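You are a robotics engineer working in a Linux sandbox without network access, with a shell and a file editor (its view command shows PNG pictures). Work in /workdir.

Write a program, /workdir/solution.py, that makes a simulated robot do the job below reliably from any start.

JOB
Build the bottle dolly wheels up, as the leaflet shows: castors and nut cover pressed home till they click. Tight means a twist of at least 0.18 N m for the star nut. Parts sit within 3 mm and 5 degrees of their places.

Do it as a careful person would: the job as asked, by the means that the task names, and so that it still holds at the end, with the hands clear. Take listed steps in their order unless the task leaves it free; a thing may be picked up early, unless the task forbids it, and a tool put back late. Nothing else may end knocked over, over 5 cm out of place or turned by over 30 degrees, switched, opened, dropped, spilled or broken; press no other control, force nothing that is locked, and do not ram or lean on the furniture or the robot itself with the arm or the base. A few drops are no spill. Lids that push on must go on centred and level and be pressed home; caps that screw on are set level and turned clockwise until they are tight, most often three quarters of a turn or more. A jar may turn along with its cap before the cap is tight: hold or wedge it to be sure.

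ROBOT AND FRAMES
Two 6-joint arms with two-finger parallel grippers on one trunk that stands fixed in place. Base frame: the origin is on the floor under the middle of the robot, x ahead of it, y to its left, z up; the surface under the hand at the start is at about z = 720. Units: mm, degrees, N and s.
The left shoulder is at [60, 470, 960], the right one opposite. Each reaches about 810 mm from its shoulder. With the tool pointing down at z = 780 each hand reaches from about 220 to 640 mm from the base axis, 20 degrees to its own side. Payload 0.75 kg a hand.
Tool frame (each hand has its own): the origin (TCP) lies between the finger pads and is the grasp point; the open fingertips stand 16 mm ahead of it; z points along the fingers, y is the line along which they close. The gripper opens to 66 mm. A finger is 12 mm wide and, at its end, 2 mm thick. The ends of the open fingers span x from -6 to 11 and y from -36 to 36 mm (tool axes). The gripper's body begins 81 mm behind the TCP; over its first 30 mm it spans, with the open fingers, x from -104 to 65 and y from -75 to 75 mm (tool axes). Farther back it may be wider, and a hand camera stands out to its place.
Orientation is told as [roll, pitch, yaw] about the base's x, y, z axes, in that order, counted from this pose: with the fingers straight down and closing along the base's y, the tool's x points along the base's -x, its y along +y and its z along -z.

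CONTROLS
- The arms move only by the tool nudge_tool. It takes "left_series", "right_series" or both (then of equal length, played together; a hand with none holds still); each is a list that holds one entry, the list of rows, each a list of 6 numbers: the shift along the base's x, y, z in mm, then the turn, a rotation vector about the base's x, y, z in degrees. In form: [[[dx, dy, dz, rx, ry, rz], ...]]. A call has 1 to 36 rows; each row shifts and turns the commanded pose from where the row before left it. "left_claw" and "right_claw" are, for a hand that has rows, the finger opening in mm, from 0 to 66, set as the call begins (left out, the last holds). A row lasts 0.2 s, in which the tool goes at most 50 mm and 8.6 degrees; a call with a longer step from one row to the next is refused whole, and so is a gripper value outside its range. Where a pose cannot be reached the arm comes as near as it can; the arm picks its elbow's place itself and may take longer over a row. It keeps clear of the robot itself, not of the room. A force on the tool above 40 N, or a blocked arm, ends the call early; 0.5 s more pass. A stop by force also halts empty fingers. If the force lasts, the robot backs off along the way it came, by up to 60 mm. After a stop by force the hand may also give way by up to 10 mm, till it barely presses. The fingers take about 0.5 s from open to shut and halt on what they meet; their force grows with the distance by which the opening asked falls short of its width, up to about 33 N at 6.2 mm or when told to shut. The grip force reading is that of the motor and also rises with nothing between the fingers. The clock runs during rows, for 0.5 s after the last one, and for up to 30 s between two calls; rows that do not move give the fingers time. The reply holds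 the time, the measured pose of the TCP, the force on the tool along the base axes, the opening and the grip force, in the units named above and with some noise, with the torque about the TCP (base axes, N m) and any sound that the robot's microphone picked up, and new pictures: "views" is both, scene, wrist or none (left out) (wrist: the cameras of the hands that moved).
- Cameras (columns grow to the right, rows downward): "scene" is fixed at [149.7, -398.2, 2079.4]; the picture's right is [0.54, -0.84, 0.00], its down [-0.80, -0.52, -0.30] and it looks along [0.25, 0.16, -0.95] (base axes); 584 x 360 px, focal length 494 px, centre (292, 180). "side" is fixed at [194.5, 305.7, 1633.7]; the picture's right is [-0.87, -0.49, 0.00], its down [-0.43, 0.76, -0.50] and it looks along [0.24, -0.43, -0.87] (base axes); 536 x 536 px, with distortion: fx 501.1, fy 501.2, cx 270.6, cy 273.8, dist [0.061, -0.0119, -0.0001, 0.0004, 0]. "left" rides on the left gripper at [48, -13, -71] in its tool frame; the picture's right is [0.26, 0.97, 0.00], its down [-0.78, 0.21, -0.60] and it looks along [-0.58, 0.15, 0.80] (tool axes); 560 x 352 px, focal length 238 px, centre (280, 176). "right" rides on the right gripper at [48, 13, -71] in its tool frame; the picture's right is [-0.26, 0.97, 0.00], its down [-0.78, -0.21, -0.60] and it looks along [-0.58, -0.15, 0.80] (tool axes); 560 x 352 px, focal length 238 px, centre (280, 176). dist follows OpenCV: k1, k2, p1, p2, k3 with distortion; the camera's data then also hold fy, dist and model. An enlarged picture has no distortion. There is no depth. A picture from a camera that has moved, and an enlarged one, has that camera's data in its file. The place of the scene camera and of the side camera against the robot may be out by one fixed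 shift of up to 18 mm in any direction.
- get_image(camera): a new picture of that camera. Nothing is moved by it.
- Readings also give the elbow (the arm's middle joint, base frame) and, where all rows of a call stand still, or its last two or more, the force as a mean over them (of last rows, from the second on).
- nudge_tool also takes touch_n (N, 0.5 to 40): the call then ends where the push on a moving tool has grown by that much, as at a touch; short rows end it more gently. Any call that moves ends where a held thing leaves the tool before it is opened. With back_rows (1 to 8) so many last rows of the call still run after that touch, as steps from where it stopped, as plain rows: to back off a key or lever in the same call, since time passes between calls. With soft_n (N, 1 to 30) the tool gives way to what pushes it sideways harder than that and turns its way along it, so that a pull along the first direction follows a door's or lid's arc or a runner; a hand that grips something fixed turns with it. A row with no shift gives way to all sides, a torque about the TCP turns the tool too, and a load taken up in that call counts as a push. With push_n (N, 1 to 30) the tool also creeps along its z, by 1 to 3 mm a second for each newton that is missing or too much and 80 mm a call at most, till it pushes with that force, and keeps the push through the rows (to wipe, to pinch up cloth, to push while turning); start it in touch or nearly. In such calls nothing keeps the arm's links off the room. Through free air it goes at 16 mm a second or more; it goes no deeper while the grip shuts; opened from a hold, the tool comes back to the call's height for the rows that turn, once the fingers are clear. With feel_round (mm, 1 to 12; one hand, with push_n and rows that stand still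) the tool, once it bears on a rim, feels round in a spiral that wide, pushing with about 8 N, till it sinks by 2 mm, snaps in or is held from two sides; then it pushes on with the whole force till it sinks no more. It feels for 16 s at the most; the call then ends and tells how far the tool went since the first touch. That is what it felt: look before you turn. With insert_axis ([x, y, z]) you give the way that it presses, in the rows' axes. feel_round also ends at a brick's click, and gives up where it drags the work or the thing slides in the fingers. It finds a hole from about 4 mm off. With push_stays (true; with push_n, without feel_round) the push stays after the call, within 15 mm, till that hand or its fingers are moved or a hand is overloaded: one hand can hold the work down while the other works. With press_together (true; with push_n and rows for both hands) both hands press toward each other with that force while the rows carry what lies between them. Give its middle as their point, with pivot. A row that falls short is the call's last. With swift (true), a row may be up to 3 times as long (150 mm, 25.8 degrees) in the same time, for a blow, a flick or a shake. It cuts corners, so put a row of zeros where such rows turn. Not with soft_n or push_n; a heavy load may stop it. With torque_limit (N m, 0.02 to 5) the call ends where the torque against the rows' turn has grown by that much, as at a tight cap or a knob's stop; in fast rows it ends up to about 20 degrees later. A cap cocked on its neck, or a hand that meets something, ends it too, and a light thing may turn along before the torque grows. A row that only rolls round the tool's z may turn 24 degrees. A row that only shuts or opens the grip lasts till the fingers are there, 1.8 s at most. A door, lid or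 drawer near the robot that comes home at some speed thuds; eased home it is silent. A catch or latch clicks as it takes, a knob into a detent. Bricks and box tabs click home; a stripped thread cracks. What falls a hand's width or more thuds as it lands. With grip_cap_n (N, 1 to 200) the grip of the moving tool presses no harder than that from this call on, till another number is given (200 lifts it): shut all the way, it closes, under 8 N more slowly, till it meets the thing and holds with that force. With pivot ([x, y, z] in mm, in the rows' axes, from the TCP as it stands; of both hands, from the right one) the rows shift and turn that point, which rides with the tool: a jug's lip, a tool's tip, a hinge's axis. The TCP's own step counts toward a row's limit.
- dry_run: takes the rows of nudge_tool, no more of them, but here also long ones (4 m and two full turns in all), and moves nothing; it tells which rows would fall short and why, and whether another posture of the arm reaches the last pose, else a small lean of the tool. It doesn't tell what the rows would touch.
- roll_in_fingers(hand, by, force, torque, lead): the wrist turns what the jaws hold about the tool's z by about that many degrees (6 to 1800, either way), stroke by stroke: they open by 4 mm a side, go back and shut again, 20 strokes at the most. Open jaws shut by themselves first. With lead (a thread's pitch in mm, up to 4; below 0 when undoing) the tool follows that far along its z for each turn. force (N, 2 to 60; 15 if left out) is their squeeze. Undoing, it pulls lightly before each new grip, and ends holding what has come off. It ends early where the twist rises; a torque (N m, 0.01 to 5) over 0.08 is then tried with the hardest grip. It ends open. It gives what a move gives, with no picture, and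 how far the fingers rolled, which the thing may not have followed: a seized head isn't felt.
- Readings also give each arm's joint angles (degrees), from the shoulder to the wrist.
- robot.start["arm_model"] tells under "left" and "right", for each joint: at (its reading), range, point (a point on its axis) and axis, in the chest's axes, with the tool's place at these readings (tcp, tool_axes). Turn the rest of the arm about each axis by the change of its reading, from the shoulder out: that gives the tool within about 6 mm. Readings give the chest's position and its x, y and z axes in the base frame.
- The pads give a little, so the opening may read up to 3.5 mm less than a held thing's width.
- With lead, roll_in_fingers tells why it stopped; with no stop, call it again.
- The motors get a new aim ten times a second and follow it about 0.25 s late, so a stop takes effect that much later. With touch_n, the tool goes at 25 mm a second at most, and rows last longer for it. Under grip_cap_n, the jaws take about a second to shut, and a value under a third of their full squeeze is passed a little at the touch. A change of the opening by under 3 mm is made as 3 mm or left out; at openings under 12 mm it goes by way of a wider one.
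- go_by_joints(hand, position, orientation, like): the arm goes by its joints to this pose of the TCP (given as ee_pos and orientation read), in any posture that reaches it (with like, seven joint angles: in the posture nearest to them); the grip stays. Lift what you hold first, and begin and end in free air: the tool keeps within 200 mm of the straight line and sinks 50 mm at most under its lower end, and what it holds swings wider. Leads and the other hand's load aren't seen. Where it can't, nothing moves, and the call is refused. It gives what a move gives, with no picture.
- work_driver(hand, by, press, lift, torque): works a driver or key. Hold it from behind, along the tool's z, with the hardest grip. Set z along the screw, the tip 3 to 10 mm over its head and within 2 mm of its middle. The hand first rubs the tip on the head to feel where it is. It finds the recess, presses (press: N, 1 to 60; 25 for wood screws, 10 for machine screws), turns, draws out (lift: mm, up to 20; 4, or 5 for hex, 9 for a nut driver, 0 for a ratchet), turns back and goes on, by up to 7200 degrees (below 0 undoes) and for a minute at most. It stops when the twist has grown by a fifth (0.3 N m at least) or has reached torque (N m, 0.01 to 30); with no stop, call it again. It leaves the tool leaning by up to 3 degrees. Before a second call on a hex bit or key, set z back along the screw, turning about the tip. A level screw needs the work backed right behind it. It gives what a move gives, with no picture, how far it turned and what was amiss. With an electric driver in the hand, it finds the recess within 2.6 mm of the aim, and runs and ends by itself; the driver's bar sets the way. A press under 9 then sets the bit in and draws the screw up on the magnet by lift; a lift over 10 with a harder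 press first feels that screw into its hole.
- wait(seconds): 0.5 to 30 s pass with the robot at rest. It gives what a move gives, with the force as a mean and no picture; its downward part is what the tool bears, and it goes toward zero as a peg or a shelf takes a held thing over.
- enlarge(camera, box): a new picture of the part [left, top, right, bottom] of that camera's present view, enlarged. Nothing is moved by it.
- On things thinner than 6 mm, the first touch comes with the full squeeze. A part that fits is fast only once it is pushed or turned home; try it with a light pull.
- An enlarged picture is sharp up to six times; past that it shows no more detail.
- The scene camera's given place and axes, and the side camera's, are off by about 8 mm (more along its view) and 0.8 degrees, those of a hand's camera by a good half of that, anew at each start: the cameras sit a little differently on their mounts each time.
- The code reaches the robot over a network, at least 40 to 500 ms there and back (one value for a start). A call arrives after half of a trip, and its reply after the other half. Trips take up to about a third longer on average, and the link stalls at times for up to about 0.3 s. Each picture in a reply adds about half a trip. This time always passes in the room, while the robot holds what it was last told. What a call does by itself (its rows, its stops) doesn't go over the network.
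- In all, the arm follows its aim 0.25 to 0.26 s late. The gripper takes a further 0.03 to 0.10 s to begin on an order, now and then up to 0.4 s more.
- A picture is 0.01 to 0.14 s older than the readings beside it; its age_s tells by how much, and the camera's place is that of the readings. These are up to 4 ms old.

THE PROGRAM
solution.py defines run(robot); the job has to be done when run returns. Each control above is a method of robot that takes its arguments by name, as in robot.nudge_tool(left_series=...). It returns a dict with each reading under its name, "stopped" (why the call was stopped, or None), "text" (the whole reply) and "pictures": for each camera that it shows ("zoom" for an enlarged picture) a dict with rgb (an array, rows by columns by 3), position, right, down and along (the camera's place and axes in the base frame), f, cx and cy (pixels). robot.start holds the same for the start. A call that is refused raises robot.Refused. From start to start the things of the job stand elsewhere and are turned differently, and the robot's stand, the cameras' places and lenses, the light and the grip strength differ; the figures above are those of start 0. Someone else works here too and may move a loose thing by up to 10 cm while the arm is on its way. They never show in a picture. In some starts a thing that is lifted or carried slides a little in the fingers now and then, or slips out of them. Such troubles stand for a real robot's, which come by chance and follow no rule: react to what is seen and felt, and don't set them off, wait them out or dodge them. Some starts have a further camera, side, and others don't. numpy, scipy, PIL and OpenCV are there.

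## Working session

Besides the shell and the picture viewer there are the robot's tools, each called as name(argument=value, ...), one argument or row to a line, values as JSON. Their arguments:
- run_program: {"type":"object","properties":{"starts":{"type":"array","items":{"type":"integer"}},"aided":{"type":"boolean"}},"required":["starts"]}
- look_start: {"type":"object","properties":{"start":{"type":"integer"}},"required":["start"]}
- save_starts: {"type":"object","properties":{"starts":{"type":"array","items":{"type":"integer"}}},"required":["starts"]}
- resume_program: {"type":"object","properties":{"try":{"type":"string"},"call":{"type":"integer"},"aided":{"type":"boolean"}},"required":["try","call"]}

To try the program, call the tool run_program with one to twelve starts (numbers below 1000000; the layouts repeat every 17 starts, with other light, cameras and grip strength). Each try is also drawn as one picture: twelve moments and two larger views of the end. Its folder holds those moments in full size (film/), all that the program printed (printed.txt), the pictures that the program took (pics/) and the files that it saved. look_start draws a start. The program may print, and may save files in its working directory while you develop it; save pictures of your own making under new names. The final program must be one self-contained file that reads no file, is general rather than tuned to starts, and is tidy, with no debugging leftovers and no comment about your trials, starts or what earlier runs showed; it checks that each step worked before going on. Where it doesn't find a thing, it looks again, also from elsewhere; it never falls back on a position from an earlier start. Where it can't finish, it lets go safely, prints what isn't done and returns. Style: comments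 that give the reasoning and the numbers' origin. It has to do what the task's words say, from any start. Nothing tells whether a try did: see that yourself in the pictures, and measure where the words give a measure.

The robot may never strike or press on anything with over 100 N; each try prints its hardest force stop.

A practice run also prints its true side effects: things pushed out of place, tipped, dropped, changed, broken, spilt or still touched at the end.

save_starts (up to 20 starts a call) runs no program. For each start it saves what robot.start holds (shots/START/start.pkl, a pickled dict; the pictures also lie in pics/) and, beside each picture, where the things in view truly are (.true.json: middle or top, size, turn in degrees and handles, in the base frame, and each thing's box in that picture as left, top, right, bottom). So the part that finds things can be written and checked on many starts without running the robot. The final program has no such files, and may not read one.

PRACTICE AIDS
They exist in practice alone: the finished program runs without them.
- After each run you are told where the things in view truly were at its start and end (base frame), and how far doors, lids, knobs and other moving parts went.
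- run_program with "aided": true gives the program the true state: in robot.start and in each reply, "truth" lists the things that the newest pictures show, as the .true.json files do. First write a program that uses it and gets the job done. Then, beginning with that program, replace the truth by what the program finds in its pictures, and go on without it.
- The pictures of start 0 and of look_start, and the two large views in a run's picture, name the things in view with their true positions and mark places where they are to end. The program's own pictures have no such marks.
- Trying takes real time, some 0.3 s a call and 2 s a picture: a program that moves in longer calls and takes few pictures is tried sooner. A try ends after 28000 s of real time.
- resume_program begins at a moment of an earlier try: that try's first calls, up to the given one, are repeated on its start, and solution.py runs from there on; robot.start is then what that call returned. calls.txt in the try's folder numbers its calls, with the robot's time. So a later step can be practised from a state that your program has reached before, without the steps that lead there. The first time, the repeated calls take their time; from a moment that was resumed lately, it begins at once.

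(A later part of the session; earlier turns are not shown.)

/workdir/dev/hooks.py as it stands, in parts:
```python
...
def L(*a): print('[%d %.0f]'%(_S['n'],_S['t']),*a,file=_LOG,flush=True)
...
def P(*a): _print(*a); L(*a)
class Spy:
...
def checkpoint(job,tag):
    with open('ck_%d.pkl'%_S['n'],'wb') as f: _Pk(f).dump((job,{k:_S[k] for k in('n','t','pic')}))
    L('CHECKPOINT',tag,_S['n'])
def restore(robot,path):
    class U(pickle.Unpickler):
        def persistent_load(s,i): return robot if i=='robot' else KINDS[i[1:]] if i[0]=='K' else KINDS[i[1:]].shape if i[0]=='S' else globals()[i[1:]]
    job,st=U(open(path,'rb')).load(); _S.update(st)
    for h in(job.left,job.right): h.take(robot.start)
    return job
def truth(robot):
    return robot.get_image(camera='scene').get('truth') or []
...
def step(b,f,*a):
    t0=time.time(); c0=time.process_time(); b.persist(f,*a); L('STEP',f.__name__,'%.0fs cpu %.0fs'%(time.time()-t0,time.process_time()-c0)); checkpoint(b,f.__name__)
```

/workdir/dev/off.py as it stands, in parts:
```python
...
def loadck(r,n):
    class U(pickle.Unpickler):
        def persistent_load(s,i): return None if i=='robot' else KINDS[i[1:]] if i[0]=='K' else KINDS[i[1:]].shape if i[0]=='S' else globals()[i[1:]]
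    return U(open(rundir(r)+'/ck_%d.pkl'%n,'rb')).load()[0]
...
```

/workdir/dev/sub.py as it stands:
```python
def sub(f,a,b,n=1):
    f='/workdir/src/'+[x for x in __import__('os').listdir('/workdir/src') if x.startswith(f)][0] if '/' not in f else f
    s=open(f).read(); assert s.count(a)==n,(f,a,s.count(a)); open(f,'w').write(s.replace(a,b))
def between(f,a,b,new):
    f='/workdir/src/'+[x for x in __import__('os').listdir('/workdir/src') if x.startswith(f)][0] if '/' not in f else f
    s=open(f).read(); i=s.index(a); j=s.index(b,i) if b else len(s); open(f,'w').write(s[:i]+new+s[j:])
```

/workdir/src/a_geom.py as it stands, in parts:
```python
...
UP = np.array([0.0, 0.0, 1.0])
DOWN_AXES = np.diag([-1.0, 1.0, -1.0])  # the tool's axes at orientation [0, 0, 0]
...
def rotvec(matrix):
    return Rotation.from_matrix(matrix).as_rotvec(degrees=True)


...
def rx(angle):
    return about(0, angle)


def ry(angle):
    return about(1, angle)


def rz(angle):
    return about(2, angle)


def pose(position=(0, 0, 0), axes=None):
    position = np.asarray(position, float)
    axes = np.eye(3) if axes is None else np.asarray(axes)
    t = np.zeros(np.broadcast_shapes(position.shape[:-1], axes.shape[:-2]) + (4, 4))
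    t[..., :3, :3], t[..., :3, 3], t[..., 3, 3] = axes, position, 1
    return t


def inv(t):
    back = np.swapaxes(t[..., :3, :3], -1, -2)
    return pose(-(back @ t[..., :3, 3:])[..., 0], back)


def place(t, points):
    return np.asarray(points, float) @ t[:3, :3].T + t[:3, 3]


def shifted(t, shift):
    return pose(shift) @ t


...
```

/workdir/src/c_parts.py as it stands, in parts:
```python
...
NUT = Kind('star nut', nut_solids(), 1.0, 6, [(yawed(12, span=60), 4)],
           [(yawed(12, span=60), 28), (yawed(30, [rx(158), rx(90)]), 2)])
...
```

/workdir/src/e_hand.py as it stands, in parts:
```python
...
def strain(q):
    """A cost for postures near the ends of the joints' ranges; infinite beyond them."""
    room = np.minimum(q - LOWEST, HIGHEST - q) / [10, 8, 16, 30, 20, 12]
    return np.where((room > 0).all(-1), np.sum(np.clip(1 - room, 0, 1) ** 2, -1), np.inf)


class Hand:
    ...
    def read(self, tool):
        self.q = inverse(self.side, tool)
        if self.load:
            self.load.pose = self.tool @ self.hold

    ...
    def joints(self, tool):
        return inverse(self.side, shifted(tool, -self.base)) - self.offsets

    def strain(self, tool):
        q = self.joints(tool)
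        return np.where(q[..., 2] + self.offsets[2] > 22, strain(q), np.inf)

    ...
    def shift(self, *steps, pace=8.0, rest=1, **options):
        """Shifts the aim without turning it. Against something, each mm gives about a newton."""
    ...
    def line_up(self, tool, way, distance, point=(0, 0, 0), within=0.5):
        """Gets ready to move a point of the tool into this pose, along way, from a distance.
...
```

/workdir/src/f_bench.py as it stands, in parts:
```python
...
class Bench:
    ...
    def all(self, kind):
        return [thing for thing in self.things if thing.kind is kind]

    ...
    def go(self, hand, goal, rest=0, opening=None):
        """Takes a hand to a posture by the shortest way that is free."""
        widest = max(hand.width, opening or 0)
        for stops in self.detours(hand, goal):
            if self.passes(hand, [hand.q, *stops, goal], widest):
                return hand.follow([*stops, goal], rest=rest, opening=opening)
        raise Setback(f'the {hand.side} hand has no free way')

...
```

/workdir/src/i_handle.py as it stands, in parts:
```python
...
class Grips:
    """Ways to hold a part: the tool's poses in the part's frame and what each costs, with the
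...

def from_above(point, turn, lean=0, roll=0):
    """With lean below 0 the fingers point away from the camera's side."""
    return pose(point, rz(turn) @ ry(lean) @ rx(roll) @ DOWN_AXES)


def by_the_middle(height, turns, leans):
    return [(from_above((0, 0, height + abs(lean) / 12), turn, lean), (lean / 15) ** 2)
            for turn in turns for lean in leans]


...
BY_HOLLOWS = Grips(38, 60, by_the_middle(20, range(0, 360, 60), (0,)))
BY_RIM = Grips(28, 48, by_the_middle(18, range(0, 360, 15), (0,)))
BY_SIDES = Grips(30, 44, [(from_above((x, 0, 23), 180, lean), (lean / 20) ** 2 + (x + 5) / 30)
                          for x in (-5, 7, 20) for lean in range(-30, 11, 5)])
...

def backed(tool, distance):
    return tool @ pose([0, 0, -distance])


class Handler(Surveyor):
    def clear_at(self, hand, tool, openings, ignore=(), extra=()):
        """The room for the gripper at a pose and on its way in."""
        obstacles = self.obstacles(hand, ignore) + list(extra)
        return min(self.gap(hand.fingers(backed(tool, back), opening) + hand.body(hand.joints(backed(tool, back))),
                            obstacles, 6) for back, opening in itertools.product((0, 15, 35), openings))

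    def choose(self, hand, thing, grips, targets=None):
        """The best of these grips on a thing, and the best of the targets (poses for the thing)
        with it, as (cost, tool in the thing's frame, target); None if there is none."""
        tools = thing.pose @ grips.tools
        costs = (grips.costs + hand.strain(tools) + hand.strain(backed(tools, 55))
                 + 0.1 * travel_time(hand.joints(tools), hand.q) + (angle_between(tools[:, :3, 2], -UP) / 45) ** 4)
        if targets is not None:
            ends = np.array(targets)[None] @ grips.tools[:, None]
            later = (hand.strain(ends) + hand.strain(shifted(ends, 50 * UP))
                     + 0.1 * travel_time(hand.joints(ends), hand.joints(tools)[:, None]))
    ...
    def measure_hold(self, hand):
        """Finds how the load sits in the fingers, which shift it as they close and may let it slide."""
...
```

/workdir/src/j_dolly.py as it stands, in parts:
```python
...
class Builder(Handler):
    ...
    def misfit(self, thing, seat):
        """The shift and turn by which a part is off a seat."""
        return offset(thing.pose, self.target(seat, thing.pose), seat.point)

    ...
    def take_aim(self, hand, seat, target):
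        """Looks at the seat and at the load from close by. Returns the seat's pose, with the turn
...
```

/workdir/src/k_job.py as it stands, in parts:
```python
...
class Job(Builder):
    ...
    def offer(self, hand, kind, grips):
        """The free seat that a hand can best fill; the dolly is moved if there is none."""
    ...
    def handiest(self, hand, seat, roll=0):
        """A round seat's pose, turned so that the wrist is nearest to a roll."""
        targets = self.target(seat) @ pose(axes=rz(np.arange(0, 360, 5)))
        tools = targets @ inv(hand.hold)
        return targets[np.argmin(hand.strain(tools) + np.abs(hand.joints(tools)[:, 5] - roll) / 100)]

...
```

```bash
cd /workdir; cat src/k_job.py dev/hooks.py dev/build.py dev/m3.py dev/m5.py dev/off.py dev/fits.py dev/sub.py
```

```text
# ---------------------------------------------------------------------------------------------
# The job, in the leaflet's order. Each step starts from whatever state it finds, so that it can
# simply be called again after a setback.
# ---------------------------------------------------------------------------------------------

PARTS = {ARM: 5, PLATE: 1, NUT: 1, COVER: 1, CASTOR: 5}


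class Job(Builder):
    def __init__(self, robot):
        super().__init__(robot)
        # An arm enters between the hub's wedges, whose tops are 21.4 above the slot's floor.
        self.seats = [Seat(ARM, self.hub, pose(axes=rz(72 * k)) @ pose([ARM_RADIUS, 0, 0]), (-46.2, 0, 5.2), 21.4)
                      for k in range(5)]
        self.seats += [Seat(PLATE, self.hub, pose(DECK * UP), (0, 0, 0), 24),
                       Seat(NUT, self.hub, pose((DECK + 15) * UP), (0, 0, 0), 9)]
        self.vacated = []  # places in the tray that arms have left

    def free(self, kind):
        return [seat for seat in self.seats if seat.kind is kind and not seat.part]

    def take_stock(self, near=()):
        """Finds whatever is not yet known, or has been lost near these squares."""
        self.search(RACK, 1, [(430, -380, 170)])
        self.search(TRAY, 1, [(430, 230, 170)])
        rack, tray = self.all(RACK)[0], self.all(TRAY)[0]
        for kind, count in PARTS.items():
            if kind is CASTOR:  # fallen castors have rolled round the block
                likely = [(*place(rack.pose, (x, y, 0))[:2], 115) for x in (160, -60) for y in (110, -110)]
            else:
                likely = [(*(tray if kind is ARM else rack).centre[:2], 140)]
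            self.search(kind, count - len(self.mounted(kind)), list(near) or likely)
        # The leaflet stands behind the castor tray and whatever lay beyond it.
        if not near:
            far = max(place(inv(rack.pose) @ t.pose, t.shape.hull)[:, 0].max() for t in [rack] + self.all(CASTOR))
            self.wall, self.floor = rack.pose @ pose([far + 12, 60, 0]), TABLE

    def find_again(self, thing):
        """Finds a thing that was dropped or moved. Someone else moves a thing by 10 cm at the most."""
        near = [(*thing.centre[:2], 130)]
        if thing is self.dolly:
            others = [t for t in self.things if t is not thing]
            self.things = list(others)
            try:
                self.search(thing.kind, 1, near)
                thing.pose = thing.kind.nearest_twin(self.things[-1].pose, thing.pose)
            finally:
                self.things = others + [thing]
            return
        hand = min((h for h in (self.left, self.right) if not h.load), key=lambda h: np.linalg.norm(h.tool[:3, 3] - thing.centre))
        for seat in self.free(thing.kind):  # it may have fallen onto its seat
            if np.linalg.norm(self.misfit(thing, seat)[:2]) < 12:
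                thing.pose = self.target(seat, thing.pose)
                if self.inspect(hand, thing, thorough=True):
                    return
        self.things.remove(thing)
        self.take_stock(near)

    def site_hub(self):
        hand, hub, spot = self.right, self.dolly, self.best_spot()
        if not hand.load and np.linalg.norm(spot - hub.pose[:3, 3]) < 12:
            return
        targets = [pose(spot, rz(heading(hub.pose[:3, 0]) + turn)) for turn in range(-60, 61, 15)]
        if not hand.load:
            self.park(self.left)
            if self.grasp(hand, [hub], BY_STUD, targets) is None:
                raise Setback('the hub is out of reach')
            self.lift(hand, 25)
        self.put_down(hand, min(targets, key=lambda target: hand.strain(target @ inv(hand.hold))))
        if not self.inspect(hand, hub):
            raise Lost(hub)

    def bearing(self, hand, seat):
        """How far round the dolly a seat is from facing a hand's shoulder."""
        centre = self.dolly.pose[:3, 3]
        return wrap(heading(self.target(seat)[:3, 3] - centre) - heading(SHOULDERS[hand.side] - centre))

    def effort(self, hand, seat, grips):
        """How strained a hand is at a seat, with its load or else with the best of these grips."""
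        tools = inv(hand.hold)[None] if hand.load else grips.tools
        if seat.kind.repeats != 1:
            tools = (pose(axes=rz(np.arange(0, 360, 30)))[:, None] @ tools).reshape(-1, 4, 4)
        ends = self.target(seat) @ tools
        lean = angle_between(ends[:, :3, 2], -UP)
        return np.min(hand.strain(ends) + hand.strain(shifted(ends, 50 * UP)) + (0 if hand.load else (lean / 20) ** 2))

    def swing_dolly(self, turn):
        """Takes the dolly by an arm, slides it to its best spot and turns it by up to this much."""
        dolly = self.dolly
        grips = Grips(30, 44, [(arm.pose @ tool, cost) for arm in self.mounted(ARM)
                               for tool, cost in zip(BY_WAIST.tools, BY_WAIST.costs)])
        for share in (1, 0.6, 0.3):
            goal = pose(self.best_spot(), rz(share * np.clip(turn, -80, 80)) @ dolly.pose[:3, :3])
            choices = [(self.choose(hand, dolly, grips, [goal]), hand) for hand in (self.left, self.right) if not hand.load]
            for _, hand in sorted((c for c in choices if c[0]), key=lambda c: c[0][0]):
                self.park(self.other(hand))
                if self.grasp(hand, [dolly], grips, [goal]) is not None:
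                    hand.load = None
                    self.slide(hand, goal)
                    self.let_go(hand)
                    if not self.inspect(hand, dolly):
                        raise Lost(dolly)
                    return
        raise Setback('the dolly cannot be turned')

    def offer(self, hand, kind, grips):
        """The free seat that a hand can best fill; the dolly is moved if there is none."""
        for seat in self.free(kind):
            if any(self.engaged(thing, seat) for thing in self.all(kind)):
                return seat
        for _ in range(5):
            seat = min(self.free(kind), key=lambda s: (self.effort(hand, s, grips), abs(self.bearing(hand, s))))
            if self.effort(hand, seat, grips) < 2:
                return seat
            if self.mounted(ARM):
                self.swing_dolly(-self.bearing(hand, seat) * (kind.repeats == 1))
            else:
                self.site_hub()
        raise Setback(f'no seat for the {kind.name} is in reach')

    def fetch(self, hand, seat, grips, things=None):
        """Gets a part for a seat into the fingers, and returns whether there was a grip for any.
        One that is part way onto its seat is taken where it is."""
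        if not hand.load:
            self.park(self.other(hand))
            things = [t for t in self.all(seat.kind) if self.engaged(t, seat)] or things or self.all(seat.kind)
            turns = (0,) if seat.kind.repeats == 1 else range(0, 360, 30)
            if self.grasp(hand, things, grips, [self.target(seat) @ pose(axes=rz(turn)) for turn in turns]) is None:
                return False
            if not self.engaged(hand.load, seat):
                self.vacated += [hand.load.pose] * (seat.kind is ARM)
                self.lift(hand)
        return True

    def bring_nearer(self, hand):
        """Moves an arm that is too far off for a proper grip to a place that another has left."""
        if not hand.load:
            places = [p for p in self.vacated if self.vacant(ARM.shape, p)]
            self.relay = self.grasp(hand, self.all(ARM), ANYHOW, places[:2]) if places else None
            if self.relay is None:
                raise Setback('no arm is in reach')
            self.lift(hand)
        self.put_down(hand, self.relay)

    def lay_arm(self):
        """Lays an arm on its peg, and with it turns the hub so that the next slot is in reach."""
        hand = self.left
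        if hand.load and hand.grips is ANYHOW:
            self.bring_nearer(hand)
        seat = self.offer(hand, ARM, BY_SIDES)
        if not self.fetch(hand, seat, BY_SIDES):
            self.bring_nearer(hand)
            if not self.fetch(hand, seat, BY_SIDES):
                raise Setback('no arm can be gripped by its sides')
        arm = hand.load
        self.insert(hand, seat, self.target(seat))
        turns = [self.bearing(hand, other) for other in self.free(ARM) if other is not seat]
        turn = min(turns, key=abs) if turns else 0
        self.slide(hand, pose(self.best_spot(), rz(np.clip(turn, -36, 36) - turn) @ self.dolly.pose[:3, :3]))
        self.let_go(hand)
        self.confirm(hand, arm, seat)
        self.seats.append(Seat(CASTOR, seat.part, pose([SOCKET_X, 0, DECK - STEM]), (0, 0, 0), STEM))

    def lay_plate(self):
        hand = self.right
        seat = self.offer(hand, PLATE, BY_BOSS)
        if not self.fetch(hand, seat, BY_BOSS):
            raise Setback('the clamp plate cannot be gripped')
        plate = hand.load
        self.insert(hand, seat, self.handiest(hand, seat))
        self.let_go(hand)
        self.confirm(hand, plate, seat)

    def handiest(self, hand, seat, roll=0):
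        """A round seat's pose, turned so that the wrist is nearest to a roll."""
        targets = self.target(seat) @ pose(axes=rz(np.arange(0, 360, 5)))
        tools = targets @ inv(hand.hold)
        return targets[np.argmin(hand.strain(tools) + np.abs(hand.joints(tools)[:, 5] - roll) / 100)]

    def persist(self, step, *arguments):
        """Tries a step till it works, finding again whatever gets lost on the way."""
        lost = []
        for attempts_left in range(5, -1, -1):
            try:
                while lost:
                    self.find_again(lost[-1])
                    lost.pop()
                return step(*arguments)
            except Setback as setback:
                if not attempts_left:
                    raise
                if isinstance(setback, Lost) and setback.thing not in lost:
                    lost.append(setback.thing)


# ======================= dev hooks =======================
import pickle,time,os,sys
np.set_printoptions(linewidth=200,suppress=True,precision=2)
_LOG=open('dev.log','w'); _S=dict(n=0,t=0,pic=0,truth=None,keep=[])
def L(*a): print('[%d %.0f]'%(_S['n'],_S['t']),*a,file=_LOG,flush=True)
_print=print
def P(*a): _print(*a); L(*a)
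class Spy:
    def __init__(s,robot): s._r=robot; s.start=robot.start; s.Refused=robot.Refused
    def __getattr__(s,name):
        f=getattr(s._r,name)
        def g(**kw):
            r=f(**kw); _S['n']+=1; _S['t']=r.get('t',_S['t']); _S['last']=r
            _S['z']=_S.get('z',0)+(name=='enlarge')
            if name not in('enlarge','get_image'):
                side='left' if 'left_series' in kw or kw.get('hand')=='left' else 'right'
                extra={k:v for k,v in kw.items() if not k.endswith('series')}
                rows=np.array(kw.get(side+'_series',[[[0]*6]])[0])
                snd=[l for l in r.get('text','').split('\n') if 'sound' in l.lower() or 'heard' in l.lower()]
                L('  ',name[:5],side[0],len(rows),rows.sum(0).round(1),extra or '','->',r.get(side+'_ee_pos'),'F',r.get(side+'_wrist_force'),'M',r.get(side+'_moment'),'w',r.get(side+'_grip_width'),r.get('stopped') or '',*snd)
            return r
        return g
def draw(pic,shape,T,col=(255,0,0),im=None):
    if im is None: im=pic.rgb.copy()
    i=shape.visible_edges(place(inv(T),pic.pose[:3,3])); Q=place(T,shape.points[i])
    for u,ok in zip(pic.project(Q),pic.shows(Q)):
        if abs(u).max()<5000 and ok: cv2.circle(im,tuple(np.round(u*16).astype(int)),9,col,-1,cv2.LINE_AA,4)
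    return im
def shot(pic,shape,s,tag):
    os.makedirs('fits',exist_ok=True); _S['pic']+=1
    im=draw(pic,shape,s.pose); txt='%d %s e%.2f c%.2f s%.2f'%(_S['n'],tag,s.edges,s.colour,s.seen)
    cv2.putText(im,txt,(4,22),0,0.75,(0,0,0),4);cv2.putText(im,txt,(4,22),0,0.75,(255,255,0),2)
    cv2.imwrite('fits/%03d_%s.jpg'%(_S['pic'],tag.replace(' ','_')),im[...,::-1])
    L('fit#%d'%_S['pic'],tag,'e%.2f c%.2f s%.2f'%(s.edges,s.colour,s.seen),place(s.pose,shape.centre).round(1),'yaw %.1f tilt %.1f'%(heading(s.pose[:3,0]),angle_between(s.pose[:3,2],UP)),'px/mm %.1f'%pic.scale(place(s.pose,shape.centre)))
KINDS={k.name:k for k in list(globals().values()) if isinstance(k,Kind)}
def _name(shape): return next((k.name.split()[-1] for k in KINDS.values() if k.shape is shape),'dolly')
_ex=Lookout.examine
def _examine(self,picture,shape,*a,**k):
    s=_ex(self,picture,shape,*a,**k); shot(picture,shape,s,_name(shape)); return s
Lookout.examine=_examine
_pi=Picture.__init__
def _pinit(self,data,camera,blockers=()):
    _pi(self,data,camera,blockers); self.call=_S['n']
    with open('cams.pkl','ab') as f: pickle.dump((_S['n'],_S.get('z',0),camera,[(FINGERS.index(s),w) for s,w in blockers if s in FINGERS]),f)
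Picture.__init__=_pinit
_ca=Calibration.add
def _cadd(self,*a):
    _ca(self,*a)
    if len(self.reads)>=9: L('cal',self.guess,'sd',np.sqrt(np.diag(self.covariance)),'misfit %.2f'%self.misfit)
Calibration.add=_cadd
class _Pk(pickle.Pickler):
    def persistent_id(s,o):
        if isinstance(o,Spy): return 'robot'
        if isinstance(o,Kind) and o.name in KINDS: return 'K'+o.name
        if isinstance(o,Shape): return next(('S'+k.name for k in KINDS.values() if k.shape is o),None)
        if isinstance(o,type) and o.__name__ in globals() and globals()[o.__name__] is o and o.__module__==Spy.__module__: return 'C'+o.__name__
def checkpoint(job,tag):
    with open('ck_%d.pkl'%_S['n'],'wb') as f: _Pk(f).dump((job,{k:_S[k] for k in('n','t','pic')}))
    L('CHECKPOINT',tag,_S['n'])
def restore(robot,path):
    class U(pickle.Unpickler):
        def persistent_load(s,i): return robot if i=='robot' else KINDS[i[1:]] if i[0]=='K' else KINDS[i[1:]].shape if i[0]=='S' else globals()[i[1:]]
    job,st=U(open(path,'rb')).load(); _S.update(st)
    for h in(job.left,job.right): h.take(robot.start)
    return job
def truth(robot):
    return robot.get_image(camera='scene').get('truth') or []
_rf=Builder.refit
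def _refit(self,hand,member):
    global fit
    f=fit
    def g(view,shape,*a,**k):
        s=f(view,shape,*a,**k); shot(view,shape,s,'m_'+_name(shape)); return s
    fit=g
    try: return _rf(self,hand,member)
    finally: fit=f
Builder.refit=_refit
_se=Builder.seated
def _seated(self,thing,seat):
    r=_se(self,thing,seat); L('SEATED',thing.kind.name,r,offset(thing.pose,self.target(seat,thing.pose),thing.shape.centre)); return r
Builder.seated=_seated
_en=Builder.enter
def _enter(self,hand,seat,target,aside):
    l=self.lift; got=[]
    def lf(*a): got.append(self.misfit(hand.load,seat)); l(*a)
    self.lift=lf
    try: r=_en(self,hand,seat,target,aside)
    finally: del self.lift
    L('ENTER',seat.kind.name,aside,r,got[0] if got else self.misfit(hand.load,seat)); return r
Builder.enter=_enter
_si=Setback.__init__
def _sinit(self,*a): _si(self,*a); L('SETBACK',*a)
Setback.__init__=_sinit
def trace(cls,*names):
    for n in names:
        def w(f,n=n):
            def g(self,*a,**k):
                L('>',n,*[x.side if isinstance(x,Hand) else x.kind.name for x in a if isinstance(x,(Hand,Thing,Seat))]); r=f(self,*a,**k)
                if isinstance(r,(bool,np.bool_)): L('<',n,r)
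                return r
            return g
        setattr(cls,n,w(getattr(cls,n)))
trace(Job,'grasp','take_aim','slide','let_go','put_down','confirm','find_again','swing_dolly','bring_nearer')
_st=Hand.line_up
def _settle(self,tool,way,d,point=(0,0,0),*a,**k):
    r=_st(self,tool,way,d,point,*a,**k); L('lined up',offset(tool,self.tool,np.array(point,float)),'step',r); return r
Hand.line_up=_settle
_sh=Hand.shift
def _shift(self,*a,**k):
    t=self.tool; r=_sh(self,*a,**k); L('shifted',offset(self.tool,t,np.zeros(3))); return r
Hand.shift=_shift
def step(b,f,*a):
    t0=time.time(); c0=time.process_time(); b.persist(f,*a); L('STEP',f.__name__,'%.0fs cpu %.0fs'%(time.time()-t0,time.process_time()-c0)); checkpoint(b,f.__name__)
import sys,glob
src=''.join(open(f).read() for f in sorted(glob.glob('/workdir/src/*.py')))
for f in sys.argv[1:]: src+=open(f if '/' in f else f'/workdir/dev/{f}.py').read()
open('/workdir/solution.py','w').write(src); compile(src,'solution.py','exec'); print(src.count('\n'),'lines')

def run(robot):
    robot=Spy(robot); b=Job(robot)
    try:
        step(b,b.calibrate,b.right); step(b,b.take_stock); step(b,b.site_hub); step(b,b.calibrate,b.left)
        while b.free(ARM): step(b,b.lay_arm)
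        step(b,b.lay_plate)
    except Setback as e: P('gave up',e)

def run(robot):
    robot=Spy(robot); b=Job(robot)
    try:
        step(b,b.calibrate,b.right); step(b,b.take_stock); step(b,b.site_hub); step(b,b.calibrate,b.left)
        h=b.left; seat=b.offer(h,ARM,BY_SIDES); step(b,b.fetch,h,seat,BY_SIDES)
        rng=np.random.default_rng(0)
        for block in range(5):
            old=b.target(seat); T=b.take_aim(h,seat,old); L('MOVED',offset(T,old,seat.point),'hold',rotvec(h.hold[:3,:3]@DOWN_AXES@rz(180)))
            mouth=shifted(T,seat.mouth*UP)@inv(h.hold); b.go(h,h.joints(shifted(mouth,25*UP)))
            h.line_up(mouth,-UP,2.5,place(h.hold,seat.point)); A=forward('left',h.aim); ax=h.axes_of_approach(mouth,-UP)
            for k in range(12):
                d=rng.uniform(-1,1,2)*[2.2,3.]
                h.run_up(shifted(A,d@ax[:2]),ax); m0=b.misfit(h.load,seat)
                h.shift(ax[2]*(m0[2]-seat.mouth+6.5),pace=2.5); m1=b.misfit(h.load,seat)
                L('PECK',*(T[:3,:3].T@m0[:3]).round(2),*(T[:3,:3].T@m1[:3]).round(2),*(T[:3,:3].T@h.force).round(1),*(T[:3,:3].T@m0[3:]).round(2),*(ax[:2]@m0[:3]).round(2))
            b.lift(h,22)
    except Setback as e: P('gave up',e)
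import os,sys,glob,json
_cwd=os.getcwd(); os.chdir('/tmp')
exec(''.join(open(f).read() for f in sorted(glob.glob('/workdir/src/*.py')))+open('/workdir/dev/hooks.py').read())
os.chdir(_cwd)
def rundir(r): return sorted(glob.glob('/workdir/runs/%s*'%r))[-1]
def zoomdata(r,n):
    d=json.load(open(rundir(r)+'/pics/%03d_zoom.json'%n)); d['rgb']=cv2.imread(rundir(r)+'/pics/%03d_zoom.png'%n)[...,::-1].copy(); return d
def loadck(r,n):
    class U(pickle.Unpickler):
        def persistent_load(s,i): return None if i=='robot' else KINDS[i[1:]] if i[0]=='K' else KINDS[i[1:]].shape if i[0]=='S' else globals()[i[1:]]
    return U(open(rundir(r)+'/ck_%d.pkl'%n,'rb')).load()[0]
def sheet(ims,cols,fn='/workdir/view/a.png',sc=1):
    if sc!=1: ims=[cv2.resize(i,None,fx=sc,fy=sc,interpolation=cv2.INTER_AREA if sc<1 else cv2.INTER_CUBIC) for i in ims]
    H=max(i.shape[0] for i in ims); W=max(i.shape[1] for i in ims)
    M=np.zeros(((len(ims)+cols-1)//cols*H,cols*W,3),np.uint8)
    for k,im in enumerate(ims): M[k//cols*H:k//cols*H+im.shape[0],k%cols*W:k%cols*W+im.shape[1]]=im
    cv2.imwrite(fn,M[...,::-1])
def cams(r):
    out={}
    with open(rundir(r)+'/cams.pkl','rb') as f:
        while True:
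            try: n,z,c,fi=pickle.load(f); out[n]=(z,c,fi)
            except EOFError: return out
def pic_of(r,n):
    C=cams(r); z,c,fi=C[n]; z-=min(v[0] for v in C.values())-1; F=sorted(glob.glob(rundir(r)+'/pics/*_zoom.json'),key=lambda f:int(os.path.basename(f).split('_')[0]))
    f=F[len(F)-len(C)+z-1]
    return Picture(zoomdata(r,int(os.path.basename(f).split('_')[0])),c,[(FINGERS[k],w) for k,w in fi])
def wire(pic,shape,T,im,col=(0,255,0)):
    for u in pic.project(place(T,shape.points[shape.visible_edges(place(inv(T),pic.pose[:3,3]))])):
        if abs(u).max()<5000: cv2.circle(im,tuple(np.round(u*16).astype(int)),12,col,-1,cv2.LINE_AA,4)
    return im
import sys,glob,cv2,numpy as np
run=sorted(glob.glob('/workdir/runs/%s*'%sys.argv[1]))[-1]; F=sorted(glob.glob(run+'/fits/*.jpg'))
want=eval(sys.argv[2]) if len(sys.argv)>2 else None
F=[f for f in F if want is None or (want in f if isinstance(want,str) else int(f.split('/')[-1].split('_')[0]) in want)]
cols=int(sys.argv[3]) if len(sys.argv)>3 else 6; W=min(1700//cols,840); H=W*352//560
M=np.zeros(((len(F)+cols-1)//cols*H,cols*W,3),np.uint8)
for k,f in enumerate(F): M[k//cols*H:k//cols*H+H,k%cols*W:k%cols*W+W]=cv2.resize(cv2.imread(f),(W,H),interpolation=cv2.INTER_AREA if W<560 else cv2.INTER_CUBIC)
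cv2.imwrite('/workdir/view/a.png',M); print(run,len(F))
def sub(f,a,b,n=1):
    f='/workdir/src/'+[x for x in __import__('os').listdir('/workdir/src') if x.startswith(f)][0] if '/' not in f else f
    s=open(f).read(); assert s.count(a)==n,(f,a,s.count(a)); open(f,'w').write(s.replace(a,b))
def between(f,a,b,new):
    f='/workdir/src/'+[x for x in __import__('os').listdir('/workdir/src') if x.startswith(f)][0] if '/' not in f else f
    s=open(f).read(); i=s.index(a); j=s.index(b,i) if b else len(s); open(f,'w').write(s[:i]+new+s[j:])
```

```bash
cd /workdir; cat dev/m6.py; ls runs | tail -12; python3 - <<'E'
import json,glob
f=sorted(glob.glob('/workdir/shots/6/*scene*.true.json')+glob.glob('/workdir/shots/6/pics/*scene*.true.json'))[0]
d=json.load(open(f))
for t in (d if isinstance(d,list) else d.get('things',d))[:30]:
    print(json.dumps(t)[:330])
E
```

```text
def run(robot):
    robot=Spy(robot); b=restore(robot,'/workdir/runs/019_start6/ck_79.pkl'); h=b.left
    T=pose([400,150,850],rz(-45)@DOWN_AXES)
    b.go(h,h.joints(T),3); 
    out=unit((T[:3,3]-SHOULDERS['left'])*[1,1,0]); sd=np.cross(UP,out); B=np.array([out,sd,UP]); way=-UP
    A=forward('left',h.aim); q0=h.q.copy(); p0=forward('left',h.q)[:3,3]
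    for name,d in(('same',np.zeros(3)),('x',np.array([1.,0,0])),('lat',sd),('z',UP)):
      for k in range(6 if name=='same' else 20):
        aim=shifted(A,d*k*0.3)
        ru=inverse('left',np.array([shifted(aim,s*(out+sd)-bk*way) for bk,s in((22,-5),(22,-5),(16,1.5),(12,1.5),(8,0),(4,0),(0,0))]))
        h.play(ru); p=forward('left',h.q)[:3,3]
        L('EXP',name,'%.1f'%(k*.3),'q',h.q-q0,'xyz',p-p0,'err',B@(p-p0-d*k*.3))
020_start6
021_start6
022_start6
023_start6
024_start1
024_start6
025_start10
025_start11
025_start12
025_start3
025_start8
025_start9
{"name": "dolly hub", "centre": [393.0, -65.0, 745.0], "size": [124.0, 124.0, 51.0], "yaw": 80.0, "tilt": 0, "foot_top_z": [720.0, 771.0], "box": [283, 167, 334, 218]}
{"name": "dolly arm", "centre": [250.0, 179.0, 736.0], "size": [128.0, 30.0, 27.0], "yaw": -76.0, "tilt": 3, "foot_top_z": [719.0, 752.0], "box": [363, 93, 412, 128]}
{"name": "dolly arm", "centre": [304.0, 193.0, 736.0], "size": [128.0, 30.0, 27.0], "yaw": -76.0, "tilt": 3, "foot_top_z": [719.0, 752.0], "box": [374, 111, 424, 147]}
{"name": "dolly arm", "centre": [359.0, 207.0, 736.0], "size": [128.0, 30.0, 27.0], "yaw": -76.0, "tilt": 3, "foot_top_z": [719.0, 752.0], "box": [386, 131, 437, 166]}
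{"name": "dolly arm", "centre": [413.0, 220.0, 736.0], "size": [128.0, 30.0, 27.0], "yaw": -76.0, "tilt": 3, "foot_top_z": [719.0, 752.0], "box": [398, 150, 449, 185]}
{"name": "dolly arm", "centre": [467.0, 234.0, 736.0], "size": [128.0, 30.0, 27.0], "yaw": -76.0, "tilt": 3, "foot_top_z": [719.0, 752.0], "box": [411, 169, 462, 205]}
{"name": "clamp plate", "centre": [277.0, -301.0, 731.0], "size": [104.0, 104.0, 15.0], "yaw": -48.0, "tilt": 0, "foot_top_z": [724.0, 739.0], "box": [183, 154, 225, 195]}
{"name": "star nut", "centre": [238.0, -412.0, 734.0], "size": [46.0, 46.0, 21.0], "yaw": -90.0, "tilt": 0, "foot_top_z": [724.0, 745.0], "box": [147, 162, 167, 181]}
{"name": "nut cover", "centre": [308.0, -412.0, 729.0], "size": [28.0, 28.0, 11.0], "yaw": -90.0, "tilt": 0, "foot_top_z": [724.0, 735.0], "box": [157, 192, 170, 204]}
{"name": "castor", "centre": [385.0, -290.0, 755.0], "size": [31.0, 28.0, 59.0], "yaw": 0.0, "tilt": 0, "foot_top_z": [726.0, 785.0], "box": [209, 207, 224, 222]}
{"name": "castor", "centre": [385.0, -352.0, 755.0], "size": [31.0, 28.0, 59.0], "yaw": 0.0, "tilt": 0, "foot_top_z": [726.0, 785.0], "box": [183, 214, 199, 229]}
{"name": "castor", "centre": [519.0, -270.0, 741.0], "size": [31.0, 28.0, 59.0], "yaw": 50.0, "tilt": 75, "foot_top_z": [717.0, 764.0], "box": [231, 257, 254, 280]}
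{"name": "castor", "centre": [521.0, -376.0, 738.0], "size": [31.0, 28.0, 59.0], "yaw": -36.0, "tilt": 86, "foot_top_z": [716.0, 760.0], "box": [186, 271, 206, 292]}
{"name": "castor", "centre": [455.0, -383.0, 755.0], "size": [31.0, 28.0, 59.0], "yaw": 0.0, "tilt": 0, "foot_top_z": [726.0, 785.0], "box": [177, 246, 193, 262]}
{"name": "second castor wheel", "centre": [393.0, -352.0, 778.0], "moves": "turns", "axis": [0.0, -1.0, 0.0], "pivot": [393.0, -352.0, 778.0], "now": -0.0, "shut_open": [0.0, 360.0], "box": [184, 215, 197, 233]}
{"name": "first castor wheel", "centre": [393.0, -290.0, 778.0], "moves": "turns", "axis": [0.0, -1.0, 0.0], "pivot": [393.0, -290.0, 778.0], "now": 0.0, "shut_open": [0.0, 360.0], "box": [210, 208, 222, 226]}
```

```bash
cd /workdir; cat > dev/m7.py <<'E'

def tr(robot,*names):
    for t in truth(robot):
        if any(n in t['name'] for n in names): L('TRUE',{k:v for k,v in t.items() if k not in('box','size')})
def run(robot):
    robot=Spy(robot); b=restore(robot,'/workdir/runs/024_start6/ck_502.pkl'); h=b.right
    P(robot.start['text'][:1500])
    try:
        seat=b.offer(h,NUT,BY_HOLLOWS); step(b,b.fetch,h,seat,BY_HOLLOWS); L('width',h.width,'hold',h.hold[:3,3],rotvec(h.hold[:3,:3]@DOWN_AXES))
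        T=b.take_aim(h,seat,b.handiest(h,seat,-150)); checkpoint(b,'aimed')
        mouth=shifted(T,seat.mouth*UP)@inv(h.hold); b.go(h,h.joints(shifted(mouth,25*UP)))
        st=h.line_up(mouth,-UP,3,place(h.hold,seat.point)); L('mis',b.misfit(h.load,seat),'q',h.q); checkpoint(b,'lined')
        h.shift(st,pace=2.5); L('mis',b.misfit(h.load,seat))
        for k in range(4):
            h.shift(-3*UP,pace=2.5); L('mis',b.misfit(h.load,seat))
        b.measure_hold(h); L('mis',b.misfit(h.load,seat)); tr(robot,'nut','hub','plate'); checkpoint(b,'on')
        P(h.text[:1500])
    except Setback as e: P('gave up',e)
E
python3 dev/build.py hooks m7
```

```text
1961 lines
```

resume_program(
  try="024_start6",
  call=502,
  aided=true,
)

```text
start 6: the program crashed; ended at 701 s after 3 calls; force stops 0; side effects: none; picture: runs/026_start6/film.png
truly, at the start (base frame, mm): dolly hub middle [393.0, -65.0, 745.0], turned 80.0 degrees; dolly arm middle [250.0, 179.0, 736.0], turned -76.0 degrees; dolly arm middle [304.0, 193.0, 736.0], turned -76.0 degrees; dolly arm middle [359.0, 207.0, 736.0], turned -76.0 degrees; dolly arm middle [413.0, 220.0, 736.0], turned -76.0 degrees; dolly arm middle [467.0, 234.0, 736.0], turned -76.0 degrees; clamp plate middle [277.0, -301.0, 731.0], turned -48.0 degrees; star nut middle [238.0, -412.0, 734.0], turned -90.0 degrees; nut cover middle [308.0, -412.0, 729.0], turned -90.0 degrees; castor middle [385.0, -290.0, 755.0], turned 0.0 degrees; castor middle [385.0, -352.0, 755.0], turned 0.0 degrees; castor middle [519.0, -270.0, 741.0], turned 50.0 degrees; castor middle [521.0, -376.0, 738.0], turned -36.0 degrees; castor middle [455.0, -383.0, 755.0], turned 0.0 degrees; second castor wheel middle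 [393.0, -352.0, 778.0], turned to -0.0 degrees (shut 0.0, open 360.0); first castor wheel middle [393.0, -290.0, 778.0], turned to 0.0 degrees (shut 0.0, open 360.0)
truly, at the end (base frame, mm): dolly hub middle [412.0, -63.0, 745.0], turned -145.0 degrees; dolly arm middle [329.0, -33.0, 733.0], turned 160.0 degrees; dolly arm middle [414.0, 26.0, 733.0], turned 88.0 degrees; dolly arm middle [463.0, -135.0, 733.0], turned -55.0 degrees; dolly arm middle [497.0, -37.0, 733.0], turned 17.0 degrees; dolly arm middle [358.0, -133.0, 733.0], turned -128.0 degrees; clamp plate middle [413.0, -63.0, 754.0], turned -15.0 degrees; star nut middle [237.0, -411.0, 734.0], turned -90.0 degrees; nut cover middle [307.0, -411.0, 729.0], turned -90.0 degrees; castor middle [385.0, -289.0, 755.0], turned 0.0 degrees; castor middle [385.0, -351.0, 755.0], turned 0.0 degrees; castor middle [519.0, -270.0, 741.0], turned 50.0 degrees; castor middle [521.0, -376.0, 738.0], turned -36.0 degrees; castor middle [455.0, -382.0, 755.0], turned 0.0 degrees; second castor wheel middle [393.0, -351.0, 778.0], turned to 0.0 degrees (shut 0.0, open 360.0); castor tray middle [348.0, -350.0, 732.0], turned -90.0 degrees
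truly, parts that move: second castor wheel turns from 0 (shut) to 360 (open) degrees: -0 at the start, -0 to -0 on the way, 0 at the end; first castor wheel turns from 0 (shut) to 360 (open) degrees: 0 at the start, 0 to 0 on the way, 0 at the end; third castor wheel turns from 0 (shut) to 360 (open) degrees: -18.3 at the start, -18.5 to -18.3 on the way, -18.5 at the end
1.76 times; it has an f, cx and cy of its own
Traceback (most recent call last):
  File "solution.py", line 1953, in run
    T=b.take_aim(h,seat,b.handiest(h,seat,-150)); checkpoint(b,'aimed')
  File "solution.py", line 1928, in g
    L('>',n,*[x.side if isinstance(x,Hand) else x.kind.name for x in a if isinstance(x,(Hand,Thing,Seat))]); r=f(self,*a,**k)
                                                                                                               ~^^^^^^^^^^^^^
  File "solution.py", line 1581, in take_aim
    for q in itertools.islice(self.vantages(hand, seat, over), 0, 9, 4):
                              ~~~~~~~~~~~~~^^^^^^^^^^^^^^^^^^
  File "solution.py", line 1572, in vantages
    view = View(hand.lens, there @ hand.mount, hand.fingers(there) + [(hand.load.shape, there @ hand.hold)])
                                                                       ^^^^^^^^^^^^^^^
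AttributeError: 'NoneType' object has no attribute 'shape'
```

```bash
cd /workdir; cat runs/026_start6/dev.log | cut -c1-220; cat > dev/t12.py <<'E'
exec(open('/workdir/dev/off.py').read())
b=loadck('026_start6',505); h=b.right; nut=b.all(NUT)[0]; print(nut.pose)
for lean in (0,-10,-20,10,20):
  G=Grips(38,60,by_the_middle(20,range(0,360,60),(lean,)))
  for t in nut.pose@G.tools:
    print(lean,h.joints(t),h.strain(t),h.strain(backed(t,55)),b.clear_at(h,t,[60]),b.clear_at(h,t,[38],[nut]))
E
python3 dev/t12.py
python3 - <<'E'
import json,glob
for s in range(17):
    f=sorted(glob.glob('/workdir/shots/%d/**/*scene*.true.json'%s,recursive=True))[0]
    d=json.load(open(f)); d=d if isinstance(d,list) else d.get('things',d)
    print(s,[(t['name'].split()[-1],t['centre'][:2],t['yaw']) for t in d if t['name'] in('star nut','nut cover','clamp plate','dolly hub')])
E
```

```text
[502 696] 1.76 times; it has an f, cx and cy of its own
[502 696] > grasp right
[503 701]    nudge r 14 [-143.9 -351.9  -32.8   -7.3   25.6   -9.5] {'right_claw': 66.0} -> [276.2, -400.2, 808.3] F [0.5, 1.3, 1.5] M [-0.06, 0.07, -0.04] w 65.6 
[504 701] fit#249 nut e0.73 c0.71 s0.96 [ 234.  -411.3  737.1] yaw 60.0 tilt 0.2 px/mm 4.1
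[505 701] STEP fetch 8s cpu 0s
[505 701] CHECKPOINT fetch 505
[505 701] width 65.6 hold [ 1.22  0.46 20.19] [-0.47 -5.09 17.2 ]
[505 701] > take_aim right star nut
[[   0.5    -0.87    0.    233.96]
 [   0.87    0.5    -0.   -411.34]
 [  -0.      0.      1.    726.55]
 [   0.      0.      0.      1.  ]]
0 [ 18.89  13.27 155.32   0.4   10.73 -38.36] inf inf -19.40198508072595 -11.203387346076852
0 [ 18.89  13.27 155.32   0.4   10.73 -98.36] inf inf -16.653343582708203 -11.208859153968888
0 [  18.89   13.27  155.32    0.4    10.73 -158.36] inf inf 4.497112397856199 4.515960749937108
0 [ 18.89  13.27 155.32   0.4   10.73 141.64] inf inf -16.52182739659935 -11.198073778047387
0 [ 18.89  13.27 155.32   0.4   10.73  81.64] inf inf -19.485546668571914 -11.205085703026384
0 [ 18.89  13.27 155.32   0.4   10.73  21.64] inf inf -19.16492985564946 -19.16492985564946
-10 [  10.65   12.74  160.06   87.92    7.42 -133.67] inf inf -24.96043707315434 -17.69643073339705
-10 [   8.81   14.57  153.32   31.74   17.7  -138.82] inf inf -11.453855333850356 -9.134334030439845
-10 [  15.98   16.12  148.65    6.59   24.34 -167.11] 1.5289165861810012 0.8420750338527417 4.860595397759994 4.8417470456789715
-10 [ 25.11  15.69 149.85 -14.68  22.64 162.23] 1.3757550656056992 0.7476646818373764 -11.789935640577937 -11.225371109680509
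-10 [ 29.72  13.74 156.   -45.96  13.56 137.98] inf inf -24.90870078583606 -17.743717363134238
-10 [  23.05   12.4   161.64 -134.7     5.02  160.73] inf inf -26.23777957924551 -26.23777957924551
-20 [   0.15   15.41  163.57  118.28   19.46 -174.89] inf inf -27.482386997565868 -25.787583616864936
-20 [   0.21   17.83  150.21   39.67   27.35 -154.53] inf 0.7913586684329835 -8.107598218289354 -8.107598218289354
-20 [  13.9    20.53  141.84    7.73   36.7  -169.95] 1.072471248375402 0.6562950083676035 4.89539119363485 5.6106090564597935
-20 [ 29.75  19.77 143.94 -17.71  34.26 169.15] 1.1013258095373777 0.4151007466604226 -7.881374400851087 -7.881374400851087
-20 [ 40.29  16.47 155.26 -60.93  22.25 163.01] inf inf -27.28450560814923 -26.50665072198035
-20 [  29.19   15.56  167.2  -155.16   22.55 -172.21] inf inf -27.715112050420544 -27.715112050420544
10 [ 25.11  15.69 149.85 -14.68  22.64 -17.77] 1.303501732099705 0.7476646818373764 -14.45839017875818 -9.616471078590791
10 [ 29.72  13.74 156.   -45.96  13.56 -42.02] inf inf -22.16203972112413 -17.280730555463037
10 [  23.05   12.4   161.64 -134.7     5.02  -19.27] inf inf -5.543651061424356 -5.543651061424356
10 [ 10.65  12.74 160.06  87.92   7.42  46.33] inf inf -22.162512193685075 -17.857318493096727
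10 [  8.81  14.57 153.32  31.74  17.7   41.18] inf inf -13.564433052078357 -10.274274199692115
10 [ 15.98  16.12 148.65   6.59  24.34  12.89] 1.0723253758706142 0.5981311659643117 -7.39080390588893 -7.39080390588893
20 [ 29.75  19.77 143.94 -17.71  34.26 -10.85] 0.38631463772501595 0.17026192000369442 -9.241570316877898 -8.472707952803859
20 [ 40.29  16.47 155.26 -60.93  22.25 -16.99] inf inf -27.346972525680656 -25.59390159608199
20 [  29.19   15.56  167.2  -155.16   22.55    7.79] inf inf -26.19320539797843 -26.19320539797843
20 [  0.15  15.41 163.57 118.28  19.46   5.11] inf inf -27.317165833183026 -26.704719880795324
20 [  0.21  17.83 150.21  39.67  27.35  25.47] inf 0.7913586684329835 -8.214322701352216 -8.214322701352216
20 [ 13.9   20.53 141.84   7.73  36.7   10.05] 0.24035425132032143 0.06439556483790719 5.06051528409148 5.652306019787943
0 [('hub', [528.0, -112.0], -108.0), ('plate', [430.0, -355.0], -90.0), ('nut', [395.0, -455.0], -90.0), ('cover', [465.0, -455.0], -90.0)]
1 [('hub', [400.0, -39.0], 170.0), ('plate', [254.0, -341.0], -93.0), ('nut', [248.0, -438.0], -86.0), ('cover', [318.0, -434.0], -86.0)]
2 [('hub', [412.0, -33.0], 179.0), ('plate', [280.0, -305.0], -90.0), ('nut', [227.0, -404.0], 84.0), ('cover', [315.0, -405.0], -90.0)]
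3 [('hub', [405.0, -58.0], 77.0), ('plate', [309.0, -308.0], -8.0), ('nut', [295.0, -405.0], -90.0), ('cover', [365.0, -405.0], -90.0)]
4 [('hub', [422.0, -16.0], -73.0), ('plate', [306.0, -299.0], -126.0), ('nut', [293.0, -427.0], -177.0), ('cover', [349.0, -409.0], -89.0)]
5 [('hub', [462.0, -37.0], 20.0), ('plate', [324.0, -252.0], -98.0), ('nut', [258.0, -338.0], 78.0), ('cover', [345.0, -356.0], -98.0)]
6 [('hub', [393.0, -65.0], 80.0), ('plate', [277.0, -301.0], -48.0), ('nut', [238.0, -412.0], -90.0), ('cover', [308.0, -412.0], -90.0)]
7 [('hub', [511.0, -76.0], -126.0), ('plate', [367.0, -290.0], -87.0), ('nut', [336.0, -392.0], -87.0), ('cover', [406.0, -388.0], -87.0)]
8 [('hub', [383.0, -90.0], 98.0), ('plate', [332.0, -311.0], -91.0), ('nut', [296.0, -411.0], -91.0), ('cover', [394.0, -424.0], 103.0)]
9 [('hub', [562.0, -89.0], -49.0), ('plate', [430.0, -319.0], -95.0), ('nut', [383.0, -429.0], -16.0), ('cover', [457.0, -437.0], 34.0)]
10 [('hub', [444.0, -104.0], 32.0), ('plate', [380.0, -405.0], -90.0), ('nut', [345.0, -505.0], -90.0), ('cover', [413.0, -492.0], 71.0)]
11 [('hub', [529.0, 5.0], -128.0), ('plate', [397.0, -300.0], -90.0), ('nut', [363.0, -401.0], -90.0), ('cover', [433.0, -400.0], -90.0)]
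12 [('hub', [290.0, -71.0], -131.0), ('plate', [234.0, -345.0], -3.0), ('nut', [195.0, -455.0], -90.0), ('cover', [271.0, -430.0], -60.0)]
13 [('hub', [432.0, -49.0], 16.0), ('plate', [327.0, -296.0], -96.0), ('nut', [281.0, -391.0], -96.0), ('cover', [376.0, -421.0], -105.0)]
14 [('hub', [434.0, 57.0], 112.0), ('plate', [379.0, -236.0], -91.0), ('nut', [343.0, -336.0], -91.0), ('cover', [430.0, -352.0], 141.0)]
15 [('hub', [389.0, -139.0], -81.0), ('plate', [376.0, -374.0], -98.0), ('nut', [328.0, -468.0], -98.0), ('cover', [396.0, -491.0], -99.0)]
16 [('hub', [559.0, -48.0], 154.0), ('plate', [453.0, -313.0], 94.0), ('nut', [395.0, -423.0], -90.0), ('cover', [494.0, -416.0], 82.0)]
```

```bash
cd /workdir; python3 - <<'E'
exec(open('dev/sub.py').read())
between('i_','def from_above','BY_SIDES = ','''def backed(tool, distance):
    return tool @ pose([0, 0, -distance])


def from_above(point, turn, lean=0, roll=0):
    """With lean below 0 the fingers point away from the camera's side."""
    return pose(point, rz(turn) @ ry(lean) @ rx(roll) @ DOWN_AXES)


def by_the_middle(height, turns, leans):
    """Grips with the fingertips, which stand 16 mm ahead of the tool's point, at this height."""
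    return [(backed(from_above((0, 0, height + 5 + abs(lean) / 14), turn, lean), 11), (lean / 15) ** 2)
            for turn in turns for lean in leans]


BY_STUD = Grips(13, 40, by_the_middle(30, range(0, 360, 15), range(-40, 41, 8)))
BY_BOSS = Grips(37.4, 56, by_the_middle(6, range(0, 360, 15), range(-30, 31, 6)))
BY_HOLLOWS = Grips(39, 60, by_the_middle(4, range(0, 360, 60), range(-42, 43, 6)))
BY_RIM = Grips(28, 48, by_the_middle(2, range(0, 360, 15), range(-36, 37, 6)))
''')
sub('i_','''def backed(tool, distance):
    return tool @ pose([0, 0, -distance])


class Handler''','class Handler')
E
python3 dev/build.py hooks m7
```

```text
1961 lines
```

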